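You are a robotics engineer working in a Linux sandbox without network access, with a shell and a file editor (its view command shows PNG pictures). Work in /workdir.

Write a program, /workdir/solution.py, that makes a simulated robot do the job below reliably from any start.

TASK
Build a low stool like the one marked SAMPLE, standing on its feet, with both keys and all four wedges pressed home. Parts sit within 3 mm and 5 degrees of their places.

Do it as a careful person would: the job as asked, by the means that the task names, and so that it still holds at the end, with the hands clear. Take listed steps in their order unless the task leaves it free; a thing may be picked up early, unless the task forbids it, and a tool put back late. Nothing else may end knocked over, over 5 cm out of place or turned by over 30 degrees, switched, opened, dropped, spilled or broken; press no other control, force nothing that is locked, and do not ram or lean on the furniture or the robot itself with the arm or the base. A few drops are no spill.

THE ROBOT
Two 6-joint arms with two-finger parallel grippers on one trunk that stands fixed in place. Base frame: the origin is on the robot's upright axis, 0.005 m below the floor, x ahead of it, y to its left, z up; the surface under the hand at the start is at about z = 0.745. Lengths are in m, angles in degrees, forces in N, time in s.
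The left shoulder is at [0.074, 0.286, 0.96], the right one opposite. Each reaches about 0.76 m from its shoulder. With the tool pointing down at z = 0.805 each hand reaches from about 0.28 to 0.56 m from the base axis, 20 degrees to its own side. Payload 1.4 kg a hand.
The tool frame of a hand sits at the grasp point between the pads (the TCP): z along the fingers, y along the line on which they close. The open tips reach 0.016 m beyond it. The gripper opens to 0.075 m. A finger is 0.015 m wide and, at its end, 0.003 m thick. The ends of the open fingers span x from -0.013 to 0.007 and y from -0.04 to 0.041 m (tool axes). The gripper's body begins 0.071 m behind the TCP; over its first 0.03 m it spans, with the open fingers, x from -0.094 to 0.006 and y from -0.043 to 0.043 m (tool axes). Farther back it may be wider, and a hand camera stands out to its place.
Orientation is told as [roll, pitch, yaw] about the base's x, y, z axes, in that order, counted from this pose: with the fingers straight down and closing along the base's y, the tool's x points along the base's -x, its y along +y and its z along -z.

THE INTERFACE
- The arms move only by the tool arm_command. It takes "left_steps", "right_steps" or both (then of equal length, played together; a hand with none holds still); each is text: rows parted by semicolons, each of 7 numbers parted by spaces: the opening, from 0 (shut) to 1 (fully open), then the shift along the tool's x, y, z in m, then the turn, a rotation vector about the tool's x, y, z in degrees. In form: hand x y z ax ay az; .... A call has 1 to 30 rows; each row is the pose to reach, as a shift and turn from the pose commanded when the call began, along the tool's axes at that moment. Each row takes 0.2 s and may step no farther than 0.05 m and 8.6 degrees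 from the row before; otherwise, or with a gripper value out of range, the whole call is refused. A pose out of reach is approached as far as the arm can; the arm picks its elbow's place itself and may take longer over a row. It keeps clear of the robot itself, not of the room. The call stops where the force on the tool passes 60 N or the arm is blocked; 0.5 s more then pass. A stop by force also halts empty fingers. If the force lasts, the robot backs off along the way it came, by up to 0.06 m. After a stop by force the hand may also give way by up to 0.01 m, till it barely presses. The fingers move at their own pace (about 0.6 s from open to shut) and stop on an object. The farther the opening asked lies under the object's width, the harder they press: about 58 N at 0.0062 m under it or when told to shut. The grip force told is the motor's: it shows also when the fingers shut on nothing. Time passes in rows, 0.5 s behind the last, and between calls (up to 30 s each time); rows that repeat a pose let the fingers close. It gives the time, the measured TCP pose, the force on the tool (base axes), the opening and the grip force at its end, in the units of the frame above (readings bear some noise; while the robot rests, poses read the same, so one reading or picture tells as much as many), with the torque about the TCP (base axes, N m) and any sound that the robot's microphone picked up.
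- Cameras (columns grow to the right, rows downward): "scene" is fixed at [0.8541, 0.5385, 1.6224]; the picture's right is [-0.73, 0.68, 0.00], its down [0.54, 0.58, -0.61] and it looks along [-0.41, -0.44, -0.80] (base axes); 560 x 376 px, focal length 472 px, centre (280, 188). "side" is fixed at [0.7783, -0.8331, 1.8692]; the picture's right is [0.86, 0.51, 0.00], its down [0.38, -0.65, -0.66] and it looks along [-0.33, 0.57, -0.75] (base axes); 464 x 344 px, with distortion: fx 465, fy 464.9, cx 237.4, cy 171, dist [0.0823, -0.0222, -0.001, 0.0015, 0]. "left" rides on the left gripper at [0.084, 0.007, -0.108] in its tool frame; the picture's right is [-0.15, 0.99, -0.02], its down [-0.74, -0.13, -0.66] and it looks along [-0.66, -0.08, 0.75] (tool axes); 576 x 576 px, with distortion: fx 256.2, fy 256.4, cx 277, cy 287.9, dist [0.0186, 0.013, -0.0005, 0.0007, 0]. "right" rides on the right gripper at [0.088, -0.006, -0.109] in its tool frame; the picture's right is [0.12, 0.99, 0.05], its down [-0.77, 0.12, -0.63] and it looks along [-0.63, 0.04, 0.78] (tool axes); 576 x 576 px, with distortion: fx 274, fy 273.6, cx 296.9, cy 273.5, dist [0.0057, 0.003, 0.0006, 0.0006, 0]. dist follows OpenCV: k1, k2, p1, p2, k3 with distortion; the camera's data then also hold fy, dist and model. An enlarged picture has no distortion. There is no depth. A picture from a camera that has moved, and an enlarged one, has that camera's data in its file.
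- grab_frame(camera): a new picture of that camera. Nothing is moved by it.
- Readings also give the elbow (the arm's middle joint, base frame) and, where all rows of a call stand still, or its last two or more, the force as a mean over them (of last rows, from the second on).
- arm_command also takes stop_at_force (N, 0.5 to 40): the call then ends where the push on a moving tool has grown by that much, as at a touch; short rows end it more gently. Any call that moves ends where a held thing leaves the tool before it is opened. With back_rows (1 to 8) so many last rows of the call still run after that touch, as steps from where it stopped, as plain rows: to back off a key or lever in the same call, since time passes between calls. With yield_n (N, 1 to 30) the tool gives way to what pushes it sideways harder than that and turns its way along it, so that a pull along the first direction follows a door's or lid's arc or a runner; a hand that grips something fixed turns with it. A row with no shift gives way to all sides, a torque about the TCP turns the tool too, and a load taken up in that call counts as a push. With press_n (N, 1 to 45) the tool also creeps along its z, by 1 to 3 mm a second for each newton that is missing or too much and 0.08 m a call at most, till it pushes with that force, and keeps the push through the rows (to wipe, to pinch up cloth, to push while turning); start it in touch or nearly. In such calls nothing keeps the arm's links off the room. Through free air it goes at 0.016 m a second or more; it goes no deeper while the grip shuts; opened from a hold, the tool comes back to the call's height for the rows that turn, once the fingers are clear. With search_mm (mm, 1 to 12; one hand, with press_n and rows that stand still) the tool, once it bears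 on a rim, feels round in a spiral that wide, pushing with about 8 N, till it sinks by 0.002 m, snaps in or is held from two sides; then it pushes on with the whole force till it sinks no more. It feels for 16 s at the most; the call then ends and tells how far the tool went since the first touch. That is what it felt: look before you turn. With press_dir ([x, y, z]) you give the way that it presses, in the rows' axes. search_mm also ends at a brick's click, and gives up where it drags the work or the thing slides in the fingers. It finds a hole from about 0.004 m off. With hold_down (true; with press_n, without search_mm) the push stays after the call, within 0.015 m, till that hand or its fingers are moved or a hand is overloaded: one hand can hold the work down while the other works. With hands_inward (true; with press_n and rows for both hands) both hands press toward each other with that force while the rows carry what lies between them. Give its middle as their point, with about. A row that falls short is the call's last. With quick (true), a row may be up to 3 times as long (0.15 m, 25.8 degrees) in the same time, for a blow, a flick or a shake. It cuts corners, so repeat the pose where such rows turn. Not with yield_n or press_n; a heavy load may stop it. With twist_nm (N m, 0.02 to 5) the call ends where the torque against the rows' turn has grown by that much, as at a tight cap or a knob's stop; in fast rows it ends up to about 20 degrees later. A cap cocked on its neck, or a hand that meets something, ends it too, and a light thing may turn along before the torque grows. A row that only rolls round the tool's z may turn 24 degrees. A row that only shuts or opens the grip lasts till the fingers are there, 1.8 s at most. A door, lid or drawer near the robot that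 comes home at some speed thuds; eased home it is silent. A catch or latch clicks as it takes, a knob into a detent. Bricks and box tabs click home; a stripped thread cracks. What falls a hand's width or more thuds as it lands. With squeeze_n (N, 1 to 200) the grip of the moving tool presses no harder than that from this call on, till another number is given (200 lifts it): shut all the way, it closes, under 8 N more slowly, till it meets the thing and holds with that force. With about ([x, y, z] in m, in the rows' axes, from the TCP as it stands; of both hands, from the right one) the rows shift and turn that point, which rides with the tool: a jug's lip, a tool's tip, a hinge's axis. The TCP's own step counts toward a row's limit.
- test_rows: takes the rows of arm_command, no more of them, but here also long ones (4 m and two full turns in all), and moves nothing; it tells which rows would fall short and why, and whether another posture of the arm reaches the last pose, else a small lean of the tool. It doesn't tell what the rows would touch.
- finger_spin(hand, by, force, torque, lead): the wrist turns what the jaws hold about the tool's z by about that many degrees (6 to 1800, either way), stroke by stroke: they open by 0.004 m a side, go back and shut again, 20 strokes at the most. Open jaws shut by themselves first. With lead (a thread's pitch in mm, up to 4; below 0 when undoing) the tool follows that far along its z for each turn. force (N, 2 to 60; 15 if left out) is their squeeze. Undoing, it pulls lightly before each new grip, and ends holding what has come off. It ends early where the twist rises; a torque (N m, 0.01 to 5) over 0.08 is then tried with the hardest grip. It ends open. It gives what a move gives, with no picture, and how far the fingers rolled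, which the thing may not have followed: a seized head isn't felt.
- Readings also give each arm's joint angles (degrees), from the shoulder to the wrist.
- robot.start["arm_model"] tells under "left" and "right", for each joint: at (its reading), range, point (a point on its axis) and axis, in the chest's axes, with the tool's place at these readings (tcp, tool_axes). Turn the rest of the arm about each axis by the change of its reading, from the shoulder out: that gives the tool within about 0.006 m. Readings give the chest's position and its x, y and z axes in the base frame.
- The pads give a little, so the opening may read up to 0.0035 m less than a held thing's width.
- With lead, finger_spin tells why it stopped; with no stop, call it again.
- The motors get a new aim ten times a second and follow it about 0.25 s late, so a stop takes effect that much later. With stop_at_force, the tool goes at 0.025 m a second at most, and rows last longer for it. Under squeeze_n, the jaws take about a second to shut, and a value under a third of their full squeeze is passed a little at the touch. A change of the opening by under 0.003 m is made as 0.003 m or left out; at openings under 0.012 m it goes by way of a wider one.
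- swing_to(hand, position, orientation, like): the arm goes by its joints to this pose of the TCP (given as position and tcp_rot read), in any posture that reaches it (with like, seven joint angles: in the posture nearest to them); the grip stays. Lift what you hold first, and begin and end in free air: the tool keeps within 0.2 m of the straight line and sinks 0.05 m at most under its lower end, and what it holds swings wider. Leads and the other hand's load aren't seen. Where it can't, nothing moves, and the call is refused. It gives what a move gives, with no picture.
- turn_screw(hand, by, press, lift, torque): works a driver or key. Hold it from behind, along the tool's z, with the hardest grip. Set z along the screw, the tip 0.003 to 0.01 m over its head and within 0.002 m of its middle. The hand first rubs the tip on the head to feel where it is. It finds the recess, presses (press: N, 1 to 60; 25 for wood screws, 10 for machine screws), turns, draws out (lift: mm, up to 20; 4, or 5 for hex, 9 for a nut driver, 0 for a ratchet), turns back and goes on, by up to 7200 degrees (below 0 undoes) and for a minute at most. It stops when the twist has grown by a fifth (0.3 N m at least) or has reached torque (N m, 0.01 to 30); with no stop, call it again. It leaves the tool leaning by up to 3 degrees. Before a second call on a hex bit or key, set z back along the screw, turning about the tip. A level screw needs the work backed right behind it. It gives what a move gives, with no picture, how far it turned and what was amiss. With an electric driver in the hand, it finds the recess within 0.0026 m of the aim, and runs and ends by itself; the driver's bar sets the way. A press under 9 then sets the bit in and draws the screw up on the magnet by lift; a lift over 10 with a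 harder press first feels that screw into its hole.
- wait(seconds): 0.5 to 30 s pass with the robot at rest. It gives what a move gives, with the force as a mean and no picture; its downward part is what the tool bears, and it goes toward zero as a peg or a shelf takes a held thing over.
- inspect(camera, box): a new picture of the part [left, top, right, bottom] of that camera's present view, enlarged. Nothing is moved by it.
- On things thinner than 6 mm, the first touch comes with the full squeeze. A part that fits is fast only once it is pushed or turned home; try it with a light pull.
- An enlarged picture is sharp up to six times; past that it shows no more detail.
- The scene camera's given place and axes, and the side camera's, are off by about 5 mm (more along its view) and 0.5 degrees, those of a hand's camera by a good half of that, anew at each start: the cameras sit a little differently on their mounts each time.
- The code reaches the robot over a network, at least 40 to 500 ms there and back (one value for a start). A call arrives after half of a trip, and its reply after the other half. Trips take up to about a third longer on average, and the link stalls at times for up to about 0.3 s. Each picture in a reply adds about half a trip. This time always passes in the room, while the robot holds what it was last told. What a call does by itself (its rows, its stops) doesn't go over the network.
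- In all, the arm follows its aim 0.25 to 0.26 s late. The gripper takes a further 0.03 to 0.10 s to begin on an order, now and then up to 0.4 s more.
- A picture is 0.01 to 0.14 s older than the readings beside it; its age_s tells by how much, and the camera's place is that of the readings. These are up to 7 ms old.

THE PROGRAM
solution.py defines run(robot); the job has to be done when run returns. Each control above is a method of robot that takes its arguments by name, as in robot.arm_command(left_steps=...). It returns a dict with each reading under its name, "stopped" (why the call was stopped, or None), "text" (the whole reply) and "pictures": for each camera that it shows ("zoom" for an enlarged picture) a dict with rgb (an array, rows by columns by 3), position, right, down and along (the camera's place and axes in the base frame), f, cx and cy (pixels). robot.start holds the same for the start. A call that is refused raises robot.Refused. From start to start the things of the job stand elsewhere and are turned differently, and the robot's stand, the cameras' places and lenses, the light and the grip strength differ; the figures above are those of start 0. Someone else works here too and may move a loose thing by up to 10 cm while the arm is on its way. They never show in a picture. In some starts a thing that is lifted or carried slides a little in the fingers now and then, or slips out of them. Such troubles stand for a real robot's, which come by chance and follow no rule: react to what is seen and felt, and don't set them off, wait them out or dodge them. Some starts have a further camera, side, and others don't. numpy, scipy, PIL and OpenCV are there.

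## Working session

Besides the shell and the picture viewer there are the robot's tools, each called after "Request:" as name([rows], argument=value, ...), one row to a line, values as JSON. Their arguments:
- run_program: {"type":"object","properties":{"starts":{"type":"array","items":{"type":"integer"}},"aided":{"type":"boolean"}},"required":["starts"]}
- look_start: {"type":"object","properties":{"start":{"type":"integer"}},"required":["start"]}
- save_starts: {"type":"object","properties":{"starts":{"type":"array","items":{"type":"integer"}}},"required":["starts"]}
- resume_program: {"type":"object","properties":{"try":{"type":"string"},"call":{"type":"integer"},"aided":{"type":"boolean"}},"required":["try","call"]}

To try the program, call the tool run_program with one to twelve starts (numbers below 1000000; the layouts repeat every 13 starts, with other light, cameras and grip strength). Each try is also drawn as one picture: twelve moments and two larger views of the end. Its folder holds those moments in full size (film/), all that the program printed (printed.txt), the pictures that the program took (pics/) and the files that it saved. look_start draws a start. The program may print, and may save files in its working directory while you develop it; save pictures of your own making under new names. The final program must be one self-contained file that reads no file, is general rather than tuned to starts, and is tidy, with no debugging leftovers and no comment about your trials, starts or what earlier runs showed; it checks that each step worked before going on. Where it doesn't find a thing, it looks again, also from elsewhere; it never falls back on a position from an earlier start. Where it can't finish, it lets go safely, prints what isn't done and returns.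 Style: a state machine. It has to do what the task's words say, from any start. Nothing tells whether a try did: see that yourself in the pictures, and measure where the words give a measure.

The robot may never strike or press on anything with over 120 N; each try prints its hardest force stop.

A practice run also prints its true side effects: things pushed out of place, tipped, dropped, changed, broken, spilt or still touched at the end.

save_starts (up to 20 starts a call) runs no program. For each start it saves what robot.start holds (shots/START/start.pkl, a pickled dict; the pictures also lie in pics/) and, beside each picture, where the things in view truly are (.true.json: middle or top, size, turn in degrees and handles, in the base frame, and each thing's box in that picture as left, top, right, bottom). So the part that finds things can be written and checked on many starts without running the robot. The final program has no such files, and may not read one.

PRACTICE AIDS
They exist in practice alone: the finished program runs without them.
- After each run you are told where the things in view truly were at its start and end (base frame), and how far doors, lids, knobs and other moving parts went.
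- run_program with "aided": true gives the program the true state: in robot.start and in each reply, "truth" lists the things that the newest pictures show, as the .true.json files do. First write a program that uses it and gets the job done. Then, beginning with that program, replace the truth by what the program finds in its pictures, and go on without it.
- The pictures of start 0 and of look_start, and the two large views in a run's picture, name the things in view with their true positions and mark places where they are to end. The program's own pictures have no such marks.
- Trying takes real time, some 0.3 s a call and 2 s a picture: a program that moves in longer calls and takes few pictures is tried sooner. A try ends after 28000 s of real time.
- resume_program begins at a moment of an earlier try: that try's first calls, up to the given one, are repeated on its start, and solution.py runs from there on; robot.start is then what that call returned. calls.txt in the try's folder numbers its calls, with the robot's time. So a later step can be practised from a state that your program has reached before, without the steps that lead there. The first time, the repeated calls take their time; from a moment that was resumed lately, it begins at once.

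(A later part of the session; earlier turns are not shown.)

```bash
cd /workdir && cmp solution.py solution_v15.py && echo same && wc -l solution.py src/*.py && cat mkfinal.sh mkd.sh && ls runs | tail -20
```

```text
same
  3550 solution.py
   115 src/a_base.py
   122 src/b_shape.py
   116 src/c_parts.py
   449 src/d_vision.py
   266 src/e_arm.py
   336 src/f_rig.py
   290 src/g_find.py
   672 src/h_plan.py
   299 src/i_skill.py
   928 src/j_job.py
  7143 total
#!/bin/bash
cd /workdir; cat src/?_*.py | grep -v '^\s*if DEBUG' > final.py
python3 -m py_compile final.py && python3 lint.py final.py; grep -n DEBUG final.py; wc -l final.py
[ "$1" = use ] && cp final.py solution.py
true
#!/bin/bash
# debug build; optional arg: state pickles (space separated) to resume from
cd /workdir; cat src/?_*.py exp/dbg.py exp/debug.py > solution.py
if [ -n "$1" ]; then echo "RESUME='$(realpath $1 | tr '\n' ' ')'" >> solution.py; fi
shift; for f in "$@"; do cat $f >> solution.py; done
python3 -m py_compile solution.py
104_start123
104_start124
105_start121
106_start121
107_start121
108_start121
109_start125
109_start126
109_start127
109_start128
109_start129
109_start130
109_start131
109_start132
109_start133
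109_start134
109_start135
109_start136
110_start130
x
```

```bash
cd /workdir && cat runs/109_start130/printed.txt | head -60; cat runs/109_start130/calls.txt | cut -c1-160 | head -80; ls runs/109_start130/pics | head -100
```

```text
Setback in search: the key rack can't be found
Setback in choose_site: there is no place to build the stool
Setback in choose_site: there is no place to build the stool
Setback in choose_site: there is no place to build the stool
Setback in choose_site: there is no place to build the stool
Setback in choose_site: there is no place to build the stool
Setback in choose_site: there is no place to build the stool
Setback in choose_site: there is no place to build the stool
Setback in choose_site: there is no place to build the stool
Setback in choose_site: there is no place to build the stool
Setback in choose_site: there is no place to build the stool
Setback in choose_site: there is no place to build the stool
Setback in choose_site: there is no place to build the stool
Setback in choose_site: there is no place to build the stool
Setback in choose_site: there is no place to build the stool
Setback in choose_site: there is no place to build the stool
Setback in choose_site: there is no place to build the stool
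Not done; not built in: foot, foot, end, stretcher, end, key, key, board, board, wedge, wedge, wedge, wedge.
1 3.3 s arm_command
2 5.1 s arm_command
3 5.3 s grab_frame
4 5.5 s grab_frame
5 5.7 s grab_frame
6 5.9 s grab_frame
7 15.9 s arm_command
8 16.0 s grab_frame
9 20.6 s arm_command
10 20.7 s grab_frame
11 24.7 s arm_command
12 24.8 s grab_frame
13 30.4 s arm_command
14 30.5 s grab_frame
15 34.6 s arm_command
16 34.8 s grab_frame
17 38.8 s arm_command
18 41.1 s arm_command
19 41.2 s grab_frame
20 46.0 s arm_command
21 46.2 s grab_frame
22 50.3 s arm_command
23 50.5 s grab_frame
24 57.7 s arm_command
25 57.8 s grab_frame
26 61.6 s arm_command
27 61.8 s grab_frame
28 65.8 s arm_command
29 65.9 s grab_frame
30 66.1 s grab_frame
31 66.5 s grab_frame
32 66.7 s grab_frame
33 66.9 s grab_frame
34 67.1 s grab_frame
35 70.7 s arm_command
36 75.2 s arm_command
37 75.3 s grab_frame
38 75.6 s inspect
39 75.8 s inspect
40 76.0 s inspect
41 81.1 s arm_command
42 84.0 s arm_command
43 84.2 s grab_frame
44 84.4 s inspect
45 84.6 s inspect
46 87.8 s arm_command
47 88.0 s grab_frame
48 88.2 s inspect
49 88.4 s inspect
50 92.5 s arm_command
51 96.5 s arm_command
52 96.7 s grab_frame
53 96.9 s inspect
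54 97.2 s inspect
55 97.4 s inspect
56 97.6 s inspect
57 103.1 s arm_command
58 106.1 s arm_command
59 106.3 s grab_frame
60 106.5 s inspect
61 106.8 s inspect
62 107.0 s inspect
63 107.2 s inspect
64 113.3 s arm_command
65 113.5 s grab_frame
66 113.7 s inspect
67 113.9 s inspect
68 114.1 s inspect
69 114.3 s inspect
70 119.0 s arm_command
71 119.2 s grab_frame
72 119.4 s inspect
73 122.3 s arm_command
74 122.5 s grab_frame
75 122.7 s inspect
76 127.4 s arm_command
77 127.6 s grab_frame
78 127.8 s inspect
79 133.1 s arm_command
80 137.0 s arm_command
000_left.json
000_left.png
000_right.json
000_right.png
000_scene.json
000_scene.png
000_side.json
000_side.png
004_scene.json
004_scene.png
005_side.json
005_side.png
006_left.json
006_left.png
007_right.json
007_right.png
010_left.json
010_left.png
012_left.json
012_left.png
015_left.json
015_left.png
018_left.json
018_left.png
020_left.json
020_left.png
024_right.json
024_right.png
027_right.json
027_right.png
029_right.json
029_right.png
032_right.json
032_right.png
034_right.json
034_right.png
037_scene.json
037_scene.png
038_side.json
038_side.png
039_scene.json
039_scene.png
040_side.json
040_side.png
041_left.json
041_left.png
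042_right.json
042_right.png
046_left.json
046_left.png
047_zoom.json
047_zoom.png
048_zoom.json
048_zoom.png
049_zoom.json
049_zoom.png
053_right.json
053_right.png
054_zoom.json
054_zoom.png
055_zoom.json
055_zoom.png
058_right.json
058_right.png
059_zoom.json
059_zoom.png
060_zoom.json
060_zoom.png
064_left.json
064_left.png
065_zoom.json
065_zoom.png
066_zoom.json
066_zoom.png
067_zoom.json
067_zoom.png
068_zoom.json
068_zoom.png
072_right.json
072_right.png
073_zoom.json
073_zoom.png
074_zoom.json
074_zoom.png
075_zoom.json
075_zoom.png
076_zoom.json
076_zoom.png
079_right.json
079_right.png
080_zoom.json
080_zoom.png
081_zoom.json
081_zoom.png
082_zoom.json
082_zoom.png
083_zoom.json
083_zoom.png
085_right.json
085_right.png
```

```bash
cd /workdir && cat src/g_find.py
```

```text
# ----------------------------------------------------------------------------
# Finding things
# ----------------------------------------------------------------------------

# Where the racks hold their parts, in millimetres from the rack's middle on the bench.
RACKED = {"end rack": [("end", (x, 0, 22)) for x in (-40, 40)],
          "key rack": [("key", (x, 27.5, 4)) for x in (-25, 35)]
          + [("wedge", (x, -27.5, 8)) for x in (-72, -24, 24, 72)]}
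KEY_RACK_PLACE = (15.5, -164, 0)
LOOSE = ("board", "board", "stretcher", "foot", "foot")
WORK_AREA = np.array([(0.15, -0.8), (1.15, 0.9)])
# How far first poses may be off, in millimetres and degrees.
ON_BENCH = (8, 8, 0.01), (0.01, 0.01, 4)
FLAT = (3, 3, 0.01), (0.01, 0.01, 4)
ASKEW = 3, 6

Outline = collections.namedtuple("Outline", "T inner ring")


def scattered(points, count):
    """Some of the points, as far apart as they come."""
    chosen, gaps = [0], np.full(len(points), np.inf)
    while len(chosen) < min(count, len(points)):
        gaps = np.minimum(gaps, np.linalg.norm(points - points[chosen[-1]], axis=1))
        chosen.append(int(gaps.argmax()))
    return points[chosen]


def inner_points(shape, count):
    points = np.random.default_rng(0).uniform(shape.low, shape.high, (6000, 3))
    return scattered(points[shape.gap(points) < -min(0.003, shape.radius / 40)], count)


def make_outline(shape, scale, rest):
    """How a shape rests over the origin, with points within it and pairs of points of which one is seen beside it."""
    T, (width, length, height) = lying_pose(shape, scale, rest), np.ptp(shape.corners @ rest.T, axis=0) * scale
    x, y = width / 2 + 0.008, length / 2 + 0.008
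    sides = itertools.pairwise([(x, y), (-x, y), (-x, -y), (x, -y), (x, y)])
    ring = scattered(np.vstack([np.linspace(a, b, 40) for a, b in sides]), 32)
    return Outline(T, apply(T, inner_points(shape, 60) * scale),
                   np.array([np.column_stack([ring, np.full(len(ring), z)]) for z in (0, height)]))


class Finder:
    """Finds things by their outline in wood colour, then tests each find by its edges."""

    def __init__(self, rig):
        self.rig, self.scene = rig, rig.scene
        self.sample = self._add("sample", rig.bench)
        self.end_rack, self.key_rack = (self._add(kind, rig.bench) for kind in RACKED)
        self.parts = [self._add(kind, rig.bench) for kind in LOOSE]
        for rack in (self.end_rack, self.key_rack):
            self.parts += [self._add(kind, rack, place) for kind, place in RACKED[rack.kind]]

    def _add(self, kind, parent, place=(0, 0, 0)):
        T = pose(np.array(place) * self.scene.scale / 1000)
        return self.scene.add(Node(kind, parent, T, None, "rack" if kind in RACKED else "wood"), (1.5, 1.5, 0.5), 1)

    def show(self, root, present):
        for node in self.scene.family(root):
            node.shape = SHAPES[node.kind] if present else None

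    def missing(self):
        """The things whose place isn't known; what sits in one of them is sought together with it."""
        unknown = [node for node in (self.sample, self.end_rack, self.key_rack, *self.parts) if node.shape is None]
        return [node for node in unknown if node.parent not in unknown]

    def guesses(self, node, view, timber, fallen):
        """First poses for a thing that stands on the bench, or may have fallen over there, as (score, pose)."""
        scale = self.scene.scale
        if node is self.key_rack:
            beside = pose(np.array(KEY_RACK_PLACE) * scale / 1000)
            return [(1.0, self.end_rack.T @ flip @ beside) for flip in (np.eye(4), HALF_TURN) if self.end_rack.shape]
        shape = SHAPES["racked ends" if node is self.end_rack else node.kind]
        rests = [np.eye(3)]
        if fallen:
            rests += [rot(Z, yaw) @ rest for rest in RESTS[node.kind][1:] for yaw in (0, 180)]
        return [guess for rest in rests for guess in self.sweep(view, timber, make_outline(shape, scale, rest))]

    def trial(self, views, node, T, spread):
        """How well a thing fits some views from a first pose on, and the scene's poses with it."""
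        scene = self.scene
        before, cov, parent = scene.snapshot(), scene.cov.copy(), node.parent
        scene.reset(node, self.rig.bench, T, *spread, WORLD)
        self.show(node, True)
        report = scene.fit(views)
        shares, weights = np.array([report.get(member, (0, 0)) for member in scene.family(node)]).T
        after = scene.snapshot()
        self.show(node, False)
        scene.restore(before)
        scene.cov, node.parent = cov, parent
        return shares @ np.sqrt(weights) / (np.sqrt(weights).sum() + 1), after

    def find(self, view, lost=()):
        """Look in a view for the missing things on the bench and pose those found. Lost parts may lie on any face."""
        loose = [part for part in self.parts
                 if part.kind in LOOSE or (part.kind == "end" and part.parent is self.rig.bench)]
        for group in ([self.sample], [self.end_rack], [self.key_rack], loose):
            while self.find_one({node.kind: node for node in group if node in self.missing()}.values(), view, lost):
                pass

    def find_one(self, nodes, view, lost):
        if not nodes:
            return False
        timber = self.timber(view)
        guesses = [(*guess, node) for node in nodes for guess in self.guesses(node, view, timber, node in lost)]
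        best = (0.6 if lost else 0.5, None, None)
        for _, T, node in sorted(guesses, key=lambda guess: -guess[0])[:12 if lost else 6]:
            best = max(best, (*self.trial([view], node, T, ON_BENCH), node), key=lambda option: option[0])
            if DEBUG and lost: print('   ',node.kind,round(_,2),T[:2,3]*1000,round(yaw_of(T)),'rest',rest_of(node.kind,T) if node.kind in RESTS else 0,'best',round(best[0],2))
            if best[0] > 0.7 and not lost:
                break
        _, poses, node = best
        if node:
            self.scene.restore(poses)
            self.scene.reset(node, self.rig.bench, node.T, (80, 80, 0.01), (0.01, 0.01, 20), WORLD)
            self.show(node, True)
            self.scene.measure(view, node)
            self.scene.loosen(node, (1.5, 1.5, 0), (0, 0, 1), WORLD)
        return node is not None

    def stray_wood(self, view, kind):
        """Places where a view shows wood that no known thing accounts for, as (area, point)."""
        mask = np.uint8(self.timber(view, kind in PINS) > 0.3)
        mask = cv2.morphologyEx(mask, cv2.MORPH_OPEN, np.ones((3, 3), np.uint8))
        _, _, stats, centres = cv2.connectedComponentsWithStats(mask)
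        camera = view.camera.world()
        rays = view.rays(centres[1:]) @ camera[:3, :3].T
        depths = (self.rig.floor() + 0.015 - camera[2, 3]) / np.minimum(rays[:, 2], -0.01)
        depths = np.minimum(depths, self.scene.cast(view, centres[1:])[0])
        points = camera[:3, 3] + depths[:, None] * rays
        areas = stats[1:, cv2.CC_STAT_AREA] * (depths / view.focal[0]) ** 2
        return [(area, point) for area, point in zip(areas, points)
                if area > 0.25 * SHAPES[kind].radius * min(SHAPES[kind].radius, 0.03)
                and np.all((WORK_AREA[0] < point[:2]) & (point[:2] < WORK_AREA[1]))]

    def tumble(self, kind, views, point):
        """Poses near a point, turned in any way, at which a part lies in the stray wood of all views; best first."""
        shape, scale, floor, random = SHAPES[kind], self.scene.scale, self.rig.floor(), np.random.default_rng(0)
        cloud, radius = (inner_points(shape, 48) - shape.middle) * scale, shape.radius * scale
        timbers = [self.timber(view, kind in PINS) for view in views]

        def shade(points):
            return np.mean([lookup(timber, view.project(apply(inv(view.camera.world()), points)))
                            for view, timber in zip(views, timbers)], axis=0)

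        def rate(places, turns):
            points = cloud @ turns.transpose(0, 2, 1) + places[:, None]
            return shade(points).mean(1) - 20 * np.maximum(floor - points[..., 2].min(1), 0)

        places = random.uniform(-0.06, 0.06, (40000, 3)) + (*point[:2], max(point[2] - 0.04, floor + 0.06))
        places = random.choice(places[np.argsort(-shade(places[:, None])[:, 0])[:200]], 20000)
        turns = Rotation.from_quat(random.normal(size=(len(places), 4))).as_matrix()
        best = np.argsort(-rate(places, turns))[:60]
        places, turns = places[best], turns[best]
        for stride in np.geomspace(0.3, 0.015, 40):
            steps = stride * random.normal(size=(len(places), 20, 6)) * (np.arange(20) > 0)[:, None]
            places = (places[:, None] + 0.5 * radius * steps[..., :3]).reshape(-1, 3)
            twists = steps[..., 3:].reshape(-1, 3) * (0.5 + np.ptp(cloud, axis=0) / radius)
            turns = np.repeat(turns, 20, axis=0) @ turned(twists)
            scores = rate(places, turns).reshape(-1, 20)
            best = scores.argmax(1) + 20 * np.arange(len(scores))
            places, turns = places[best], turns[best]
        found = []
        for index in np.argsort(-scores.max(1)):
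            T = pose(places[index] - floor * Z, turns[index]) @ pose(-shape.middle * scale)
            for twin in (plainest(kind, scale, twin) for twin in (T, T @ half_turn(kind, scale, Y))):
                if scores[index].max() > 0.15 and not any(is_near(twin, U, radius / 4, 25) for U in found):
                    found.append(twin)
                    if DEBUG>1: print('    tumble %.2f'%scores[index].max(),places[index]*1000,twin[2,:3]*100)
        return found

    def find_fallen(self, part, outlines, views, point):
        """Look for a part near a point, however it lies: by its outline in some views and its edges in the newest."""
        scale, kind = self.scene.scale, part.kind
        starts = [(plainest(kind, scale, inv(self.rig.bench.T) @ part.world()), ASKEW)]
        for T in self.tumble(kind, outlines, point)[:6]:
            lie = lying_pose(SHAPES[kind], scale, RESTS[kind][rest_of(kind, T)])
            upright = T @ inv(lie)
            if tilt_of(upright) < 25 and upright[2, 3] < 0.006:
                starts.append((flat_pose(*upright[:2, 3], 0, yaw_of(upright)) @ lie, FLAT))
            starts.append((T, ASKEW))
        self.adopt(part, views, starts)

    def confirm(self, part, views):
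        """Tell by close views on which face a part lies, if on any; from afar that is easily mistaken."""
        self.show(part, False)
        guesses = [guess for view in views[-2:] for guess in self.guesses(part, view, self.timber(view), True)]
        guesses.sort(key=lambda guess: (rest_of(part.kind, guess[1]), -guess[0]))
        self.adopt(part, views, [(T, ON_BENCH) for _, T in guesses] + [(part.T, ON_BENCH)])

    def adopt(self, part, views, starts):
        """Pose a missing part by the best of some first poses with their spreads, if that suits some views."""
        best = (0.55, None, None)
        for T, spread in starts:
            share, poses = self.trial(views, part, T, spread)
            if DEBUG: print('    trial',spread is FLAT,'%.2f'%share,T[:3,3]*1000,poses[0][self.scene.nodes.index(part)][2,:3]*100)
            best = max(best, (share + 0.03 * (spread is FLAT), poses, spread), key=lambda option: option[0])
            if best[0] > 0.85:
                break
        _, poses, spread = best
        if poses:
            self.scene.restore(poses)
            self.scene.reset(part, self.rig.bench, part.T, *spread, WORLD)
            self.show(part, True)

    def near_edge(self, views):
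        """The bench's near edge, to which the racks stand square, as a pose on it whose y axis points inward."""
        frame = self.key_rack.world() @ pose(SHAPES["key rack"].low * self.scene.scale * Y)
        along, inward = np.meshgrid(np.arange(-0.8, 0.1, 0.01), np.arange(0, -0.13, -0.002))
        points = apply(frame, np.dstack([along, inward, 0 * along]))
        steps = []
        for view in views:
            pixels = view.project(apply(inv(view.camera.world()), points))
            free = view.inside(pixels, 8) & (self.scene.cast(view, pixels.reshape(-1, 2))[1] < 0).reshape(along.shape)
            colour = cv2.blur(lookup(view.colour, pixels), (1, 5))[:, free.all(0)] if free.all(0).any() else None
            if colour is not None:
                steps.append(np.linalg.norm(colour[6:] - colour[:-6], axis=2) / (colour[3:-3, :, 0] + 30))
        if not steps:
            return frame
        profile = np.minimum(np.hstack(steps), 0.3).mean(1)
        if DEBUG>1: print((profile*100).round().astype(int))
        first = np.flatnonzero(profile > 0.85 * profile.max())[0]
        return frame @ pose(inward[first + 3, 0] * Y) if profile.max() > 1.5 * np.median(profile) else frame

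    def cover(self, view, nodes, tops=False):
        """The pixels of a view that some things may cover, or that their top faces surely do."""
        mask = np.zeros(view.rgb.shape[:2], np.uint8)
        for node in nodes:
            corners = node.shape.corners
            for piece in [corners[corners[:, 2] > node.shape.middle[2]]] if tops else node.shape.pieces:
                points = apply(inv(view.camera.world()) @ node.world(), piece * self.scene.size_of(node))
                if points[:, 2].min() > 0.02:
                    cv2.fillConvexPoly(mask, cv2.convexHull(view.project(points).round().astype(np.int32)), 1)
        rim = 2 * math.ceil(view.focal[0] / 500) + 1
        return (cv2.erode if tops else cv2.dilate)(mask, np.ones((rim, rim), np.uint8)) > 0

    def timber(self, view, dark=False):
        """A picture that is 1 on pale wood, or on dark, -1 off it and 0 where a known thing is in the way.

        Dark wood shows on the racks and on top of the boards, too."""
        nodes = [node for node in self.scene.nodes if node.shape and not (dark and node.stuff == "rack")]
        bare = ~self.cover(view, nodes) & (view.border > 0)
        seat = (self.cover(view, [node for node in nodes if dark and node.kind == "board"], True) & (view.border > 0)
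                & ~self.cover(view, [node for node in nodes if node.stuff == "robot" or node.kind == "wedge"]))
        rgb = cv2.GaussianBlur(view.rgb.astype(np.float32), (0, 0), 1.0) + 6
        woodiness = 2.2 * np.log(rgb[..., 0] / rgb[..., 1]) if dark else cv2.GaussianBlur(view.wood, (0, 0), 1.0)
        bench = view.project(apply(inv(view.camera.world()), self._grid(0.01)))
        column, row = bench[view.inside(bench)].astype(int).T
        levels = woodiness[row, column][bare[row, column]]
        level = np.percentile(levels, 20 if dark else 35) if len(levels) else np.inf
        if seat.any():
            level = np.where(seat, np.median(woodiness[seat]) + 0.1, level)
        return np.float32(np.clip((woodiness - level - 0.42) / (0.12 if dark else 0.2), -1, 1) * (bare | seat))

    def _grid(self, step):
        x, y = np.meshgrid(*(np.arange(low, high, step) for low, high in WORK_AREA.T))
        return np.column_stack([x.ravel(), y.ravel(), np.full(x.size, self.rig.floor())])

    def sweep(self, view, timber, outline):
        """The likeliest poses on the bench for an outline, as (score, pose)."""
        back = inv(view.camera.world()).astype(np.float32)

        def shade(spots, points):
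            local = apply(back, spots).astype(np.float32)[:, None] + (points @ back[:3, :3].T).astype(np.float32)
            return lookup(timber, view.project(local))

        def rate(spots, yaw):
            R = rot(Z, yaw)
            inner = shade(spots, outline.inner @ R.T)
            ring = np.minimum(*(shade(spots, level @ R.T) for level in outline.ring))
            return sum(hits.sum(1) / (np.abs(hits).sum(1) + 0.25 * hits.shape[1]) for hits in (inner, -ring)) / 1.6

        step = np.clip(np.ptp(outline.inner[:, :2], axis=0).min() / 3, 0.004, 0.012)
        spots = self._grid(step)
        core = outline.inner[np.argsort(np.linalg.norm(outline.inner[:, :2], axis=1))[:30:4]]
        spots = spots[shade(spots, core).max(1) > 0.5]
        if not len(spots):
            return []
        yaws = np.arange(0, 180, np.clip(np.degrees(1.3 * step / np.abs(outline.inner[:, :2]).max()), 4, 12))
        scores = np.array([rate(spots, yaw) for yaw in yaws])
        found = []
        while len(found) < 3 and scores.max() > 0.3:
            turn_index, spot = np.unravel_index(scores.argmax(), scores.shape)
            found.append((scores.max(), flat_pose(*spots[spot] - self.rig.floor() * Z, yaws[turn_index]) @ outline.T))
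            near = np.linalg.norm(spots - spots[spot], axis=1) < 3.5 * step
            scores[np.ix_(np.abs(wrap(yaws - yaws[turn_index], 180)) < 20, near)] = -1
        return found
```

```bash
cd /workdir && sed -n 1,470p src/j_job.py
```

```text
# ----------------------------------------------------------------------------
# The job
# ----------------------------------------------------------------------------

# Where the left hand looks round, as x, y, z, yaw and tilt; the right one mirrors it.
TOUR = ((0.38, 0.2, 0.96, 0, 0), (0.38, 0.2, 0.96, 100, -20), (0.3, 0.2, 0.96, 40, 45), (0.3, 0.2, 0.96, -80, 45),
        (0.46, 0.2, 0.96, -120, -20))
# For keys and wedges: how far the hole's rim lies above their place, and the axis along which they fit closely.
HOLES = {"key": (33.4, Y), "wedge": (14, X)}
# The rests from which a part can't be built in, with the degrees by which a hand may roll it toward the next one.
ROLLS = {("foot", 2): (70, 67), ("foot", 1): (55, 45), ("end", 2): (55, 45), ("board", 1): (55, 45),
         ("stretcher", 1): (70, 67), ("key", 1): (90,)}
# How many states may pass without progress; a setback counts as several.
PATIENCE, SETBACK = 140, 5


class Job:
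    """A state machine: each state is a method that returns the next one."""

    def __init__(self, robot):
        self.rig = Rig(robot)
        self.scene = self.rig.scene
        self.finder = Finder(self.rig)
        self.hands = Hands(self.rig)
        self.parts, self.slots = self.finder.parts, make_slots()
        self.planner = self.suspect = None
        self.lost, self.searched, self.refound = {}, [], set()
        self.surveyed = self.sited = self.levelled = self.threaded = False
        self.closings = self.progress = self.stalled = 0

    def run(self, state):
        """Go from state to state. Whatever fails leads to recovery, and a long lack of progress to giving up."""
        while state:
            if DEBUG: DEBUG.state(self, state)
            try:
                state = state()
            except Exception as setback:
                print("Setback in %s: %s" % (state.__name__, setback))
                if DEBUG: DEBUG.setback(self, setback)
                state, self.suspect = self.recover, getattr(setback, "thing", None)
                self.stalled += SETBACK
            progress = sum(bool(slot.part) + slot.driven for slot in self.slots) + self.sited + self.threaded
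            self.stalled = 0 if progress > self.progress else self.stalled + 1
            self.progress = max(progress, self.progress)
            if state and self.stalled > PATIENCE:
                return self.give_up()

    def next_step(self):
        """Check the work so far and choose what to do."""
        if not self.surveyed:
            return self.survey
        self.rig.heard = ""
        self.take_stock()
        slots, slot, arm = self.slots, self.next_slot(), self.carrier()
        if self.finder.missing():
            return self.search
        if self.planner is None:
            return self.measure_bench
        if self.overturned() and not arm:
            return self.tip_part
        if not self.sited:
            return self.choose_site
        if arm:
            fitting = {"end": self.set_end, "stretcher": self.fit_stretcher, "board": self.lay_board,
                       "key": self.start_pin, "wedge": self.start_pin}
            usable = arm.load.kind == slot.kind and arm.fumbles < 3 and self.planner.is_passable(arm, self.way(slot))
            return fitting.get(slot.kind, self.park) if usable else self.park
        if self.weary_arms():
            return self.change_grip
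        if self.litter():
            return self.clear_litter
        if self.strayed_feet():
            return self.reclaim_feet
        if slot in slots[FEET] or self.planner.unready(self.layout()):
            return self.clear_site
        if slots[FIRST].part and not self.threaded:
            if self.planner.holder.load is None:
                return self.bring_near if slot in slots[THREADED] else self.hold_first_end
            if slots[STRETCHER].part and not self.levelled:
                return self.level_stretcher
            if slots[SECOND].part:
                return self.thread_second_end
        if self.proud_pins():
            return self.drive_key if self.proud_pins()[0].kind == "key" else self.drive_wedge
        if self.threaded and self.frame_is_open():
            return self.close_frame
        return self.fetch_part if slot else self.inspect_stool

    # -- where things are and belong -----------------------------------------

    def layout(self):
        return {part: part.world() for part in self.parts}

    def loose_parts(self):
        """The parts that are neither in a rack, nor in a hand, nor in the closed frame."""
        return [part for part in self.parts if part.parent is self.rig.bench]

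    def next_slot(self):
        return next((slot for slot in self.slots if slot.part is None), None)

    def slot_of(self, part):
        return next((slot for slot in self.slots if slot.part is part), None)

    def carrier(self):
        """The arm that holds a part which isn't built in yet."""
        return next((arm for arm in self.rig.arms.values() if arm.load and not self.slot_of(arm.load)), None)

    def home(self, slot, host=None):
        """A slot's pose at the site or, more closely, on the part that fills another slot."""
        scale = self.scene.scale
        return (self.planner.site if host is None else host.part.world() @ inv(host.home(scale))) @ slot.home(scale)

    def seat(self, slot):
        return self.home(slot, slot.host)

    def way(self, slot):
        return self.seat(slot) @ inv(slot.home(self.scene.scale)) @ slot.way(self.scene.scale)

    def upright(self, slot, x=0.0, height=0.0):
        """A slot's pose at the site, shifted along the stool and upward."""
        return self.home(slot) @ self.hands.mm(x, 0, height)

    @staticmethod
    def offset(part, T):
        """Where a part is against a pose, in that pose's axes."""
        return (inv(T) @ part.world())[:3, 3]

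    # -- taking stock --------------------------------------------------------

    def survey(self):
        """Find all things with the fixed cameras, then let each hand look round and learn where it truly is."""
        rig, hands, finder = self.rig, self.hands, self.finder
        for arm in rig.arms.values():
            hands.rest(arm, 0)
        views = [rig.picture(name) for name in (*rig.fixed_cameras, *HANDS)]
        for view in views[:len(rig.fixed_cameras)]:
            finder.find(view)
        hands.compare(views)
        for view in views:
            finder.find(view)
        for arm in rig.arms.values():
            for x, y, z, yaw, tilt in TOUR:
                rig.travel(arm, tool_pose((x, y * arm.side, z), yaw * arm.side, tilt))
                view = rig.picture(arm.hand)
                hands.compare([view])
                finder.find(view)
            hands.rest(arm)
        self.surveyed = True
        return self.next_step

    def take_stock(self):
        """See with the fixed cameras whether the larger things are where they were."""
        def gone(report):
            return [node for node, (share, weight) in report.items() if share < 0.3 and weight > 15]

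        views = [self.rig.picture(name) for name in self.rig.fixed_cameras]
        shifted_things = gone(self.hands.compare(views))
        if shifted_things:
            standing = [node for node in shifted_things if self.rig.bench in node.chain()]
            for node in gone(self.hands.compare(views, standing, 30)):
                self.lose(node)

    def lose(self, part):
        """Mark a part as missing, unless a hand or the closed frame has it."""
        held = [arm.load for arm in self.rig.arms.values()] + list(self.hands.towed)
        framed = [slot.part for slot in self.slots[FRAME] if self.threaded]
        if part in self.parts and part.shape and part not in held + framed:
            if DEBUG: print('!! lost',part.kind,'[%d]'%self.rig.robot.n)
            self.lost[part] = part.parent, part.world()
            self.finder.show(part, False)

    def refile(self, part, parent, last):
        """A part found again keeps its slot only if it is about where it was; one that fell into its hole fills it."""
        if not self.slot_of(part) and self.is_in_hole(part):
            slot, parent = self.next_slot(), self.planner.stool
            slot.part, last = part, pose(part.world()[:3, 3], self.seat(slot)[:3, :3])
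        T = min((part.world() @ flip for flip in FLIPS), key=lambda twin: angle_between(twin, last))
        slot, stayed = self.slot_of(part), is_near(T, last, 0.012, 15)
        if DEBUG: print('!! found',part.kind,'moved %.0f turned %.0f'%(1000*distance(T,last),angle_between(T,last)),'up',T[2,:3]*100,'low %.0f'%(1000*(heights(self.scene.solid(part,T[None]))[0]-self.rig.floor())),'[%d]'%self.rig.robot.n)
        if slot and (stayed or len(self.scene.family(part)) > 1):
            part.parent, part.T = parent, inv(parent.world()) @ T
        elif slot:
            slot.part, slot.pushes, slot.driven = None, 0, False
            self.hands.towed = {foot: end for foot, end in self.hands.towed.items() if end is not part}

    def search(self):
        """Look for a missing thing with all cameras, then from nearer: where it was, where wood shows, and anywhere."""
        rig, hands, finder = self.rig, self.hands, self.finder
        thing = finder.missing()[0]
        shape = SHAPES[thing.kind]
        for arm in rig.free_arms():
            hands.rest(arm)
        views = [rig.picture(name) for name in (*rig.fixed_cameras, *HANDS)]
        hands.compare(views)
        for view in views:
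            self.spot(view)
        last, known = apply(thing.world(), shape.middle * self.scene.scale), thing in self.lost
        spots = [(0.7, np.r_[rig.random.uniform((0.3, -0.5), (0.7, 0.6)), rig.floor()])]
        spots += [(0.0 if self.slot_of(thing) else 0.12, last)] * known
        for _ in range(4):
            if thing.shape:
                break
            spots += [(math.dist(point[:2], last[:2]) if known else -area, point)
                      for view in views for area, point in finder.stray_wood(view, thing.kind)]
            self.searched.append(min(spots, key=self.search_cost)[1])
            if DEBUG: print('  spot',self.searched[-1]*1000,'of',len(spots))
            views = self.search_near(thing, self.searched[-1], 0.08 + 2 * shape.radius)
        for part in [part for part in self.lost if part.shape]:
            self.refile(part, *self.lost.pop(part))
            self.refound.add(part)
        if thing.shape is None:
            raise Setback("the %s can't be found" % thing.kind)
        self.searched = []
        self.check_neighbours(thing)
        return self.next_step

    def search_cost(self, spot):
        """A spot, given as (cost, point), becomes less likely with each search round it."""
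        return spot[0] + 0.4 * sum(math.dist(spot[1], point) < 0.05 for point in self.searched)

    def check_neighbours(self, thing):
        """See whether a thing that has moved has pushed the loose parts beside it."""
        hands, middle = self.hands, self.hands.middle(thing)
        near = [part for part in self.loose_parts()
                if part is not thing and part.shape and math.dist(hands.middle(part), middle) < 0.18]
        views = hands.pictures([], middle, 0.35) if near else []
        report = hands.compare(views, near, 15) if views else {}
        for part in near:
            if is_amiss(report, part):
                self.lose(part)

    def spot(self, view):
        """Look for the missing things in a view, and closely at each lost part that turns up on its own."""
        hands, sought = self.hands, [part for part in self.lost if part.shape is None]
        self.finder.find(view, self.lost)
        for part in sought:
            if part.shape and part.parent is self.rig.bench and self.scene.family(part) == [part]:
                views = hands.pictures([], hands.middle(part), 3 * part.shape.radius) or [view]
                self.finder.confirm(part, views)
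                hands.compare(views)

    def search_near(self, thing, point, span):
        """Look for a thing round a point from several sides; return the hands' wide views."""
        outlines, views, wide = {}, [], []
        for views in self.hands.look_round(point, span):
            self.hands.compare(views)
            self.spot(views[0])
            if thing.shape:
                break
            outlines.update({tuple(view.camera.world()[:3, 3].round(1)): view.frozen() for view in views})
            wide.append(views[0].frozen())
        if thing.shape is None and thing in self.parts and views:
            self.finder.find_fallen(thing, list(outlines.values()), views, point)
            if thing.shape:
                self.hands.compare(views, [thing])
        return wide

    # -- setbacks ------------------------------------------------------------

    def recover(self):
        self.levelled = False
        for arm in self.rig.arms.values():
            self.free_hand(arm)
        if self.closings:
            self.hands.unsettle(self.planner.stool, 5)
        self.lose(self.suspect)
        return self.next_step

    def free_hand(self, arm):
        """Find out what a hand still holds, and get it clear of the work."""
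        rig, hands, part = self.rig, self.hands, arm.load
        rig.relax(arm)
        held = arm.width > arm.gripped - 0.004
        if part is None:
            if rig.room(arm, [arm.joints()], arm.width, rig.things())[0] < 0.015:
                hands.withdraw(arm)
        elif part.kind in PINS and (self.slot_of(part) or (held and self.has_entered(arm))):
            self.leave_pin(arm)
        elif held:
            hands.back_out(arm)
        else:
            hands.let_slip(arm)
            self.lose(part)
            hands.withdraw(arm)

    def park(self):
        """Set a load down that can't be used as it is held."""
        arm = self.carrier()
        part = arm.load
        self.hands.shed(arm, self.planner.parking(arm))
        self.lose(part)
        return self.next_step

    def give_up(self):
        """Let go of everything safely and tell what isn't done."""
        def let_go(arm):
            if arm is self.carrier():
                self.hands.shed(arm, self.planner.parking(arm))
            elif arm.load:
                (self.leave_pin if arm.load.kind in PINS else self.leave_end)(arm)

        def retire(arm):
            if arm.load is None:
                self.hands.rest(arm)

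        for step, arm in itertools.product((self.free_hand, let_go, let_go, retire), self.rig.arms.values()):
            try:
                step(arm)
            except Exception as setback:
                print("Setback in letting go: %s" % setback)
        self.report()

    def report(self):
        def is_off(slot):
            T = self.home(slot, self.slots[STRETCHER]) if self.threaded else self.home(slot)
            return not is_near(slot.part.world(), T, 0.003, 5)

        faults = {"not found": self.finder.missing(),
                  "not built in": [slot for slot in self.slots if slot.part is None],
                  "not pressed home": self.proud_pins(),
                  "not in its place": [slot for slot in self.slots if slot.part and is_off(slot)]}
        lines = ["%s: %s" % (fault, ", ".join(thing.kind for thing in things))
                 for fault, things in faults.items() if things]
        print("Not done; %s." % "; ".join(lines) if lines else "Done: the stool is built.")

    # -- bringing parts ------------------------------------------------------

    def measure_bench(self):
        edge = self.finder.near_edge([self.rig.picture(name) for name in self.rig.fixed_cameras])
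        self.planner = Planner(self.rig, self.parts, self.slots, edge)
        return self.tip_part if self.overturned() else self.choose_site

    def move(self, part, plan):
        """Move a part on the bench, noting where to, so that no later plan goes round in a circle."""
        self.hands.move(part, plan)
        self.planner.visited.append((part.kind, plan.way[-1]))

    def overturned(self):
        return [part for part in self.loose_parts() if (part.kind, rest_of(part.kind, part.world())) in ROLLS]

    def tip_part(self):
        """Roll a part that lies on a wrong face onto the next one, with both hands free for that."""
        planner, part = self.planner, self.overturned()[0]
        if planner.holder.load:
            self.leave_end(planner.holder)
        rolls = ROLLS[part.kind, rest_of(part.kind, part.world())]
        plan = planner.tipping(part, self.layout(), rolls) or planner.tug(part, self.layout())
        if plan is None:
            return self.drag_part
        self.move(part, plan)
        return self.next_step

    def cornered(self):
        """The larger parts on the bench that no hand can take as they lie."""
        loose = [part for part in self.parts if part.kind in LOOSE and not self.slot_of(part)]
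        return [part for part in loose if self.planner.is_cornered(part, self.layout())]

    def try_dragging(self, part):
        plan = None if is_on_end(part.kind, part.world()) else self.planner.drag(part, self.layout())
        if plan:
            self.hands.drag(part, plan)
            self.planner.visited.append((part.kind, plan.way[-1]))
            self.lose(part)
        return plan is not None

    def drag_part(self):
        """Draw a part that no hand can take into the open."""
        parts = self.overturned() or self.cornered() + self.supply(self.next_slot())
        if not any(map(self.try_dragging, parts)):
            raise Setback("no %s can be brought to its place" % parts[0].kind)
        return self.next_step

    def choose_site(self):
        self.sited = self.planner.choose_site()
        if not self.sited and not self.cornered():
            raise Setback("there is no place to build the stool")
        return self.clear_site if self.sited else self.drag_part

    def clear_site(self):
        """Move one part off the site or one foot onto it."""
        feet = self.slots[FEET]
        move = self.planner.next_move(self.layout(), {slot.part: slot for slot in feet if slot.part})
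        if move is None:
            if not self.slots[FIRST].part:
                self.sited, feet[0].part, feet[1].part = False, None, None
            if self.cornered():
                return self.drag_part
            raise Setback("the site can't be cleared")
        part, slot, plan = move
        self.move(part, plan)
        if slot and distance(part.world(), plan.way[-1]) < 0.008:
            slot.part = part
        return self.next_step

    def litter(self):
        """The parts that have turned up on the site or on top of other things."""
        return [part for part in self.loose_parts()
                if part in self.refound and not self.slot_of(part) and self.planner.is_in_the_way(part)]

    def clear_litter(self):
        """Put such a part aside or draw it into the open; one that no hand can get at has to wait."""
        planner, part = self.planner, self.litter()[0]
        plan = planner.shift(part, self.layout(), planner.goals(part.kind)[:1])
        covered = planner.is_covered(part.kind, part.world(), self.rig.busy())
        if plan:
            self.move(part, plan)
        elif planner.holder.load:
            if not (covered and self.try_dragging(part)):
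                self.leave_end(planner.holder)
        elif not self.try_dragging(part):
            self.refound.remove(part)
        return self.next_step

    def strayed_feet(self):
        """The slots whose foot has been pushed off its place before its end came."""
        bare = [end.host for end in (self.slots[FIRST], self.slots[SECOND]) if end.host.part and not end.part]
        return [slot for slot in bare if not is_near(slot.part.world(), self.home(slot), 0.015, 12)]

    def reclaim_feet(self):
        for slot in self.strayed_feet():
            slot.part = None
        return self.clear_site

    def supply(self, slot):
        return self.planner.supply(slot.kind, [part for part in self.parts if not self.slot_of(part)])

    def fetch_part(self):
        """Fetch a part that can go straight into the next slot."""
        rig, planner, slot = self.rig, self.planner, self.next_slot()
        way, arms = self.way(slot), planner.arms_for(slot.kind)
        for margin, part in itertools.product(MARGINS, self.supply(slot)):
            plan = planner.choose(slot.kind, part.world(), way, arms, rig.things([part]), rig.busy(), margin)
            if plan:
                self.hands.fetch(part, plan)
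                return self.next_step
        return self.shift_part

    def shift_part(self):
        """No part can go straight into the next slot: move one toward a place from which it can."""
        planner, slot = self.planner, self.next_slot()
        if slot is self.slots[STRETCHER] and planner.holder.load:
            self.leave_end(planner.holder)
        for part in self.supply(slot):
            plan = planner.shift(part, self.layout(), [slot])
            if plan:
                self.move(part, plan)
                return self.next_step
        if planner.holder.load is None:
            return self.drag_part
        self.leave_end(planner.holder)
        return self.shift_part

    # -- the frame -----------------------------------------------------------

    def set_end(self):
        """Lower an end into its foot. The builder keeps hold of the second one, if it has it by its faces."""
        hands, slot, arm = self.hands, self.next_slot(), self.carrier()
        end, foot = arm.load, slot.host.part

        def home(height=0):
            return self.seat(slot) @ hands.mm(0, 0, height)

        hands.carry(arm, home(38), [foot])
        for _ in range(3):
            hands.line_up(arm, lambda: home(22), [foot], home()[:3, 3])
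            hands.bring(arm, home(10), step=0.003)
            if self.offset(end, home())[2] < 0.0135:
                hands.bring(arm, home(1.5), step=0.005)
```

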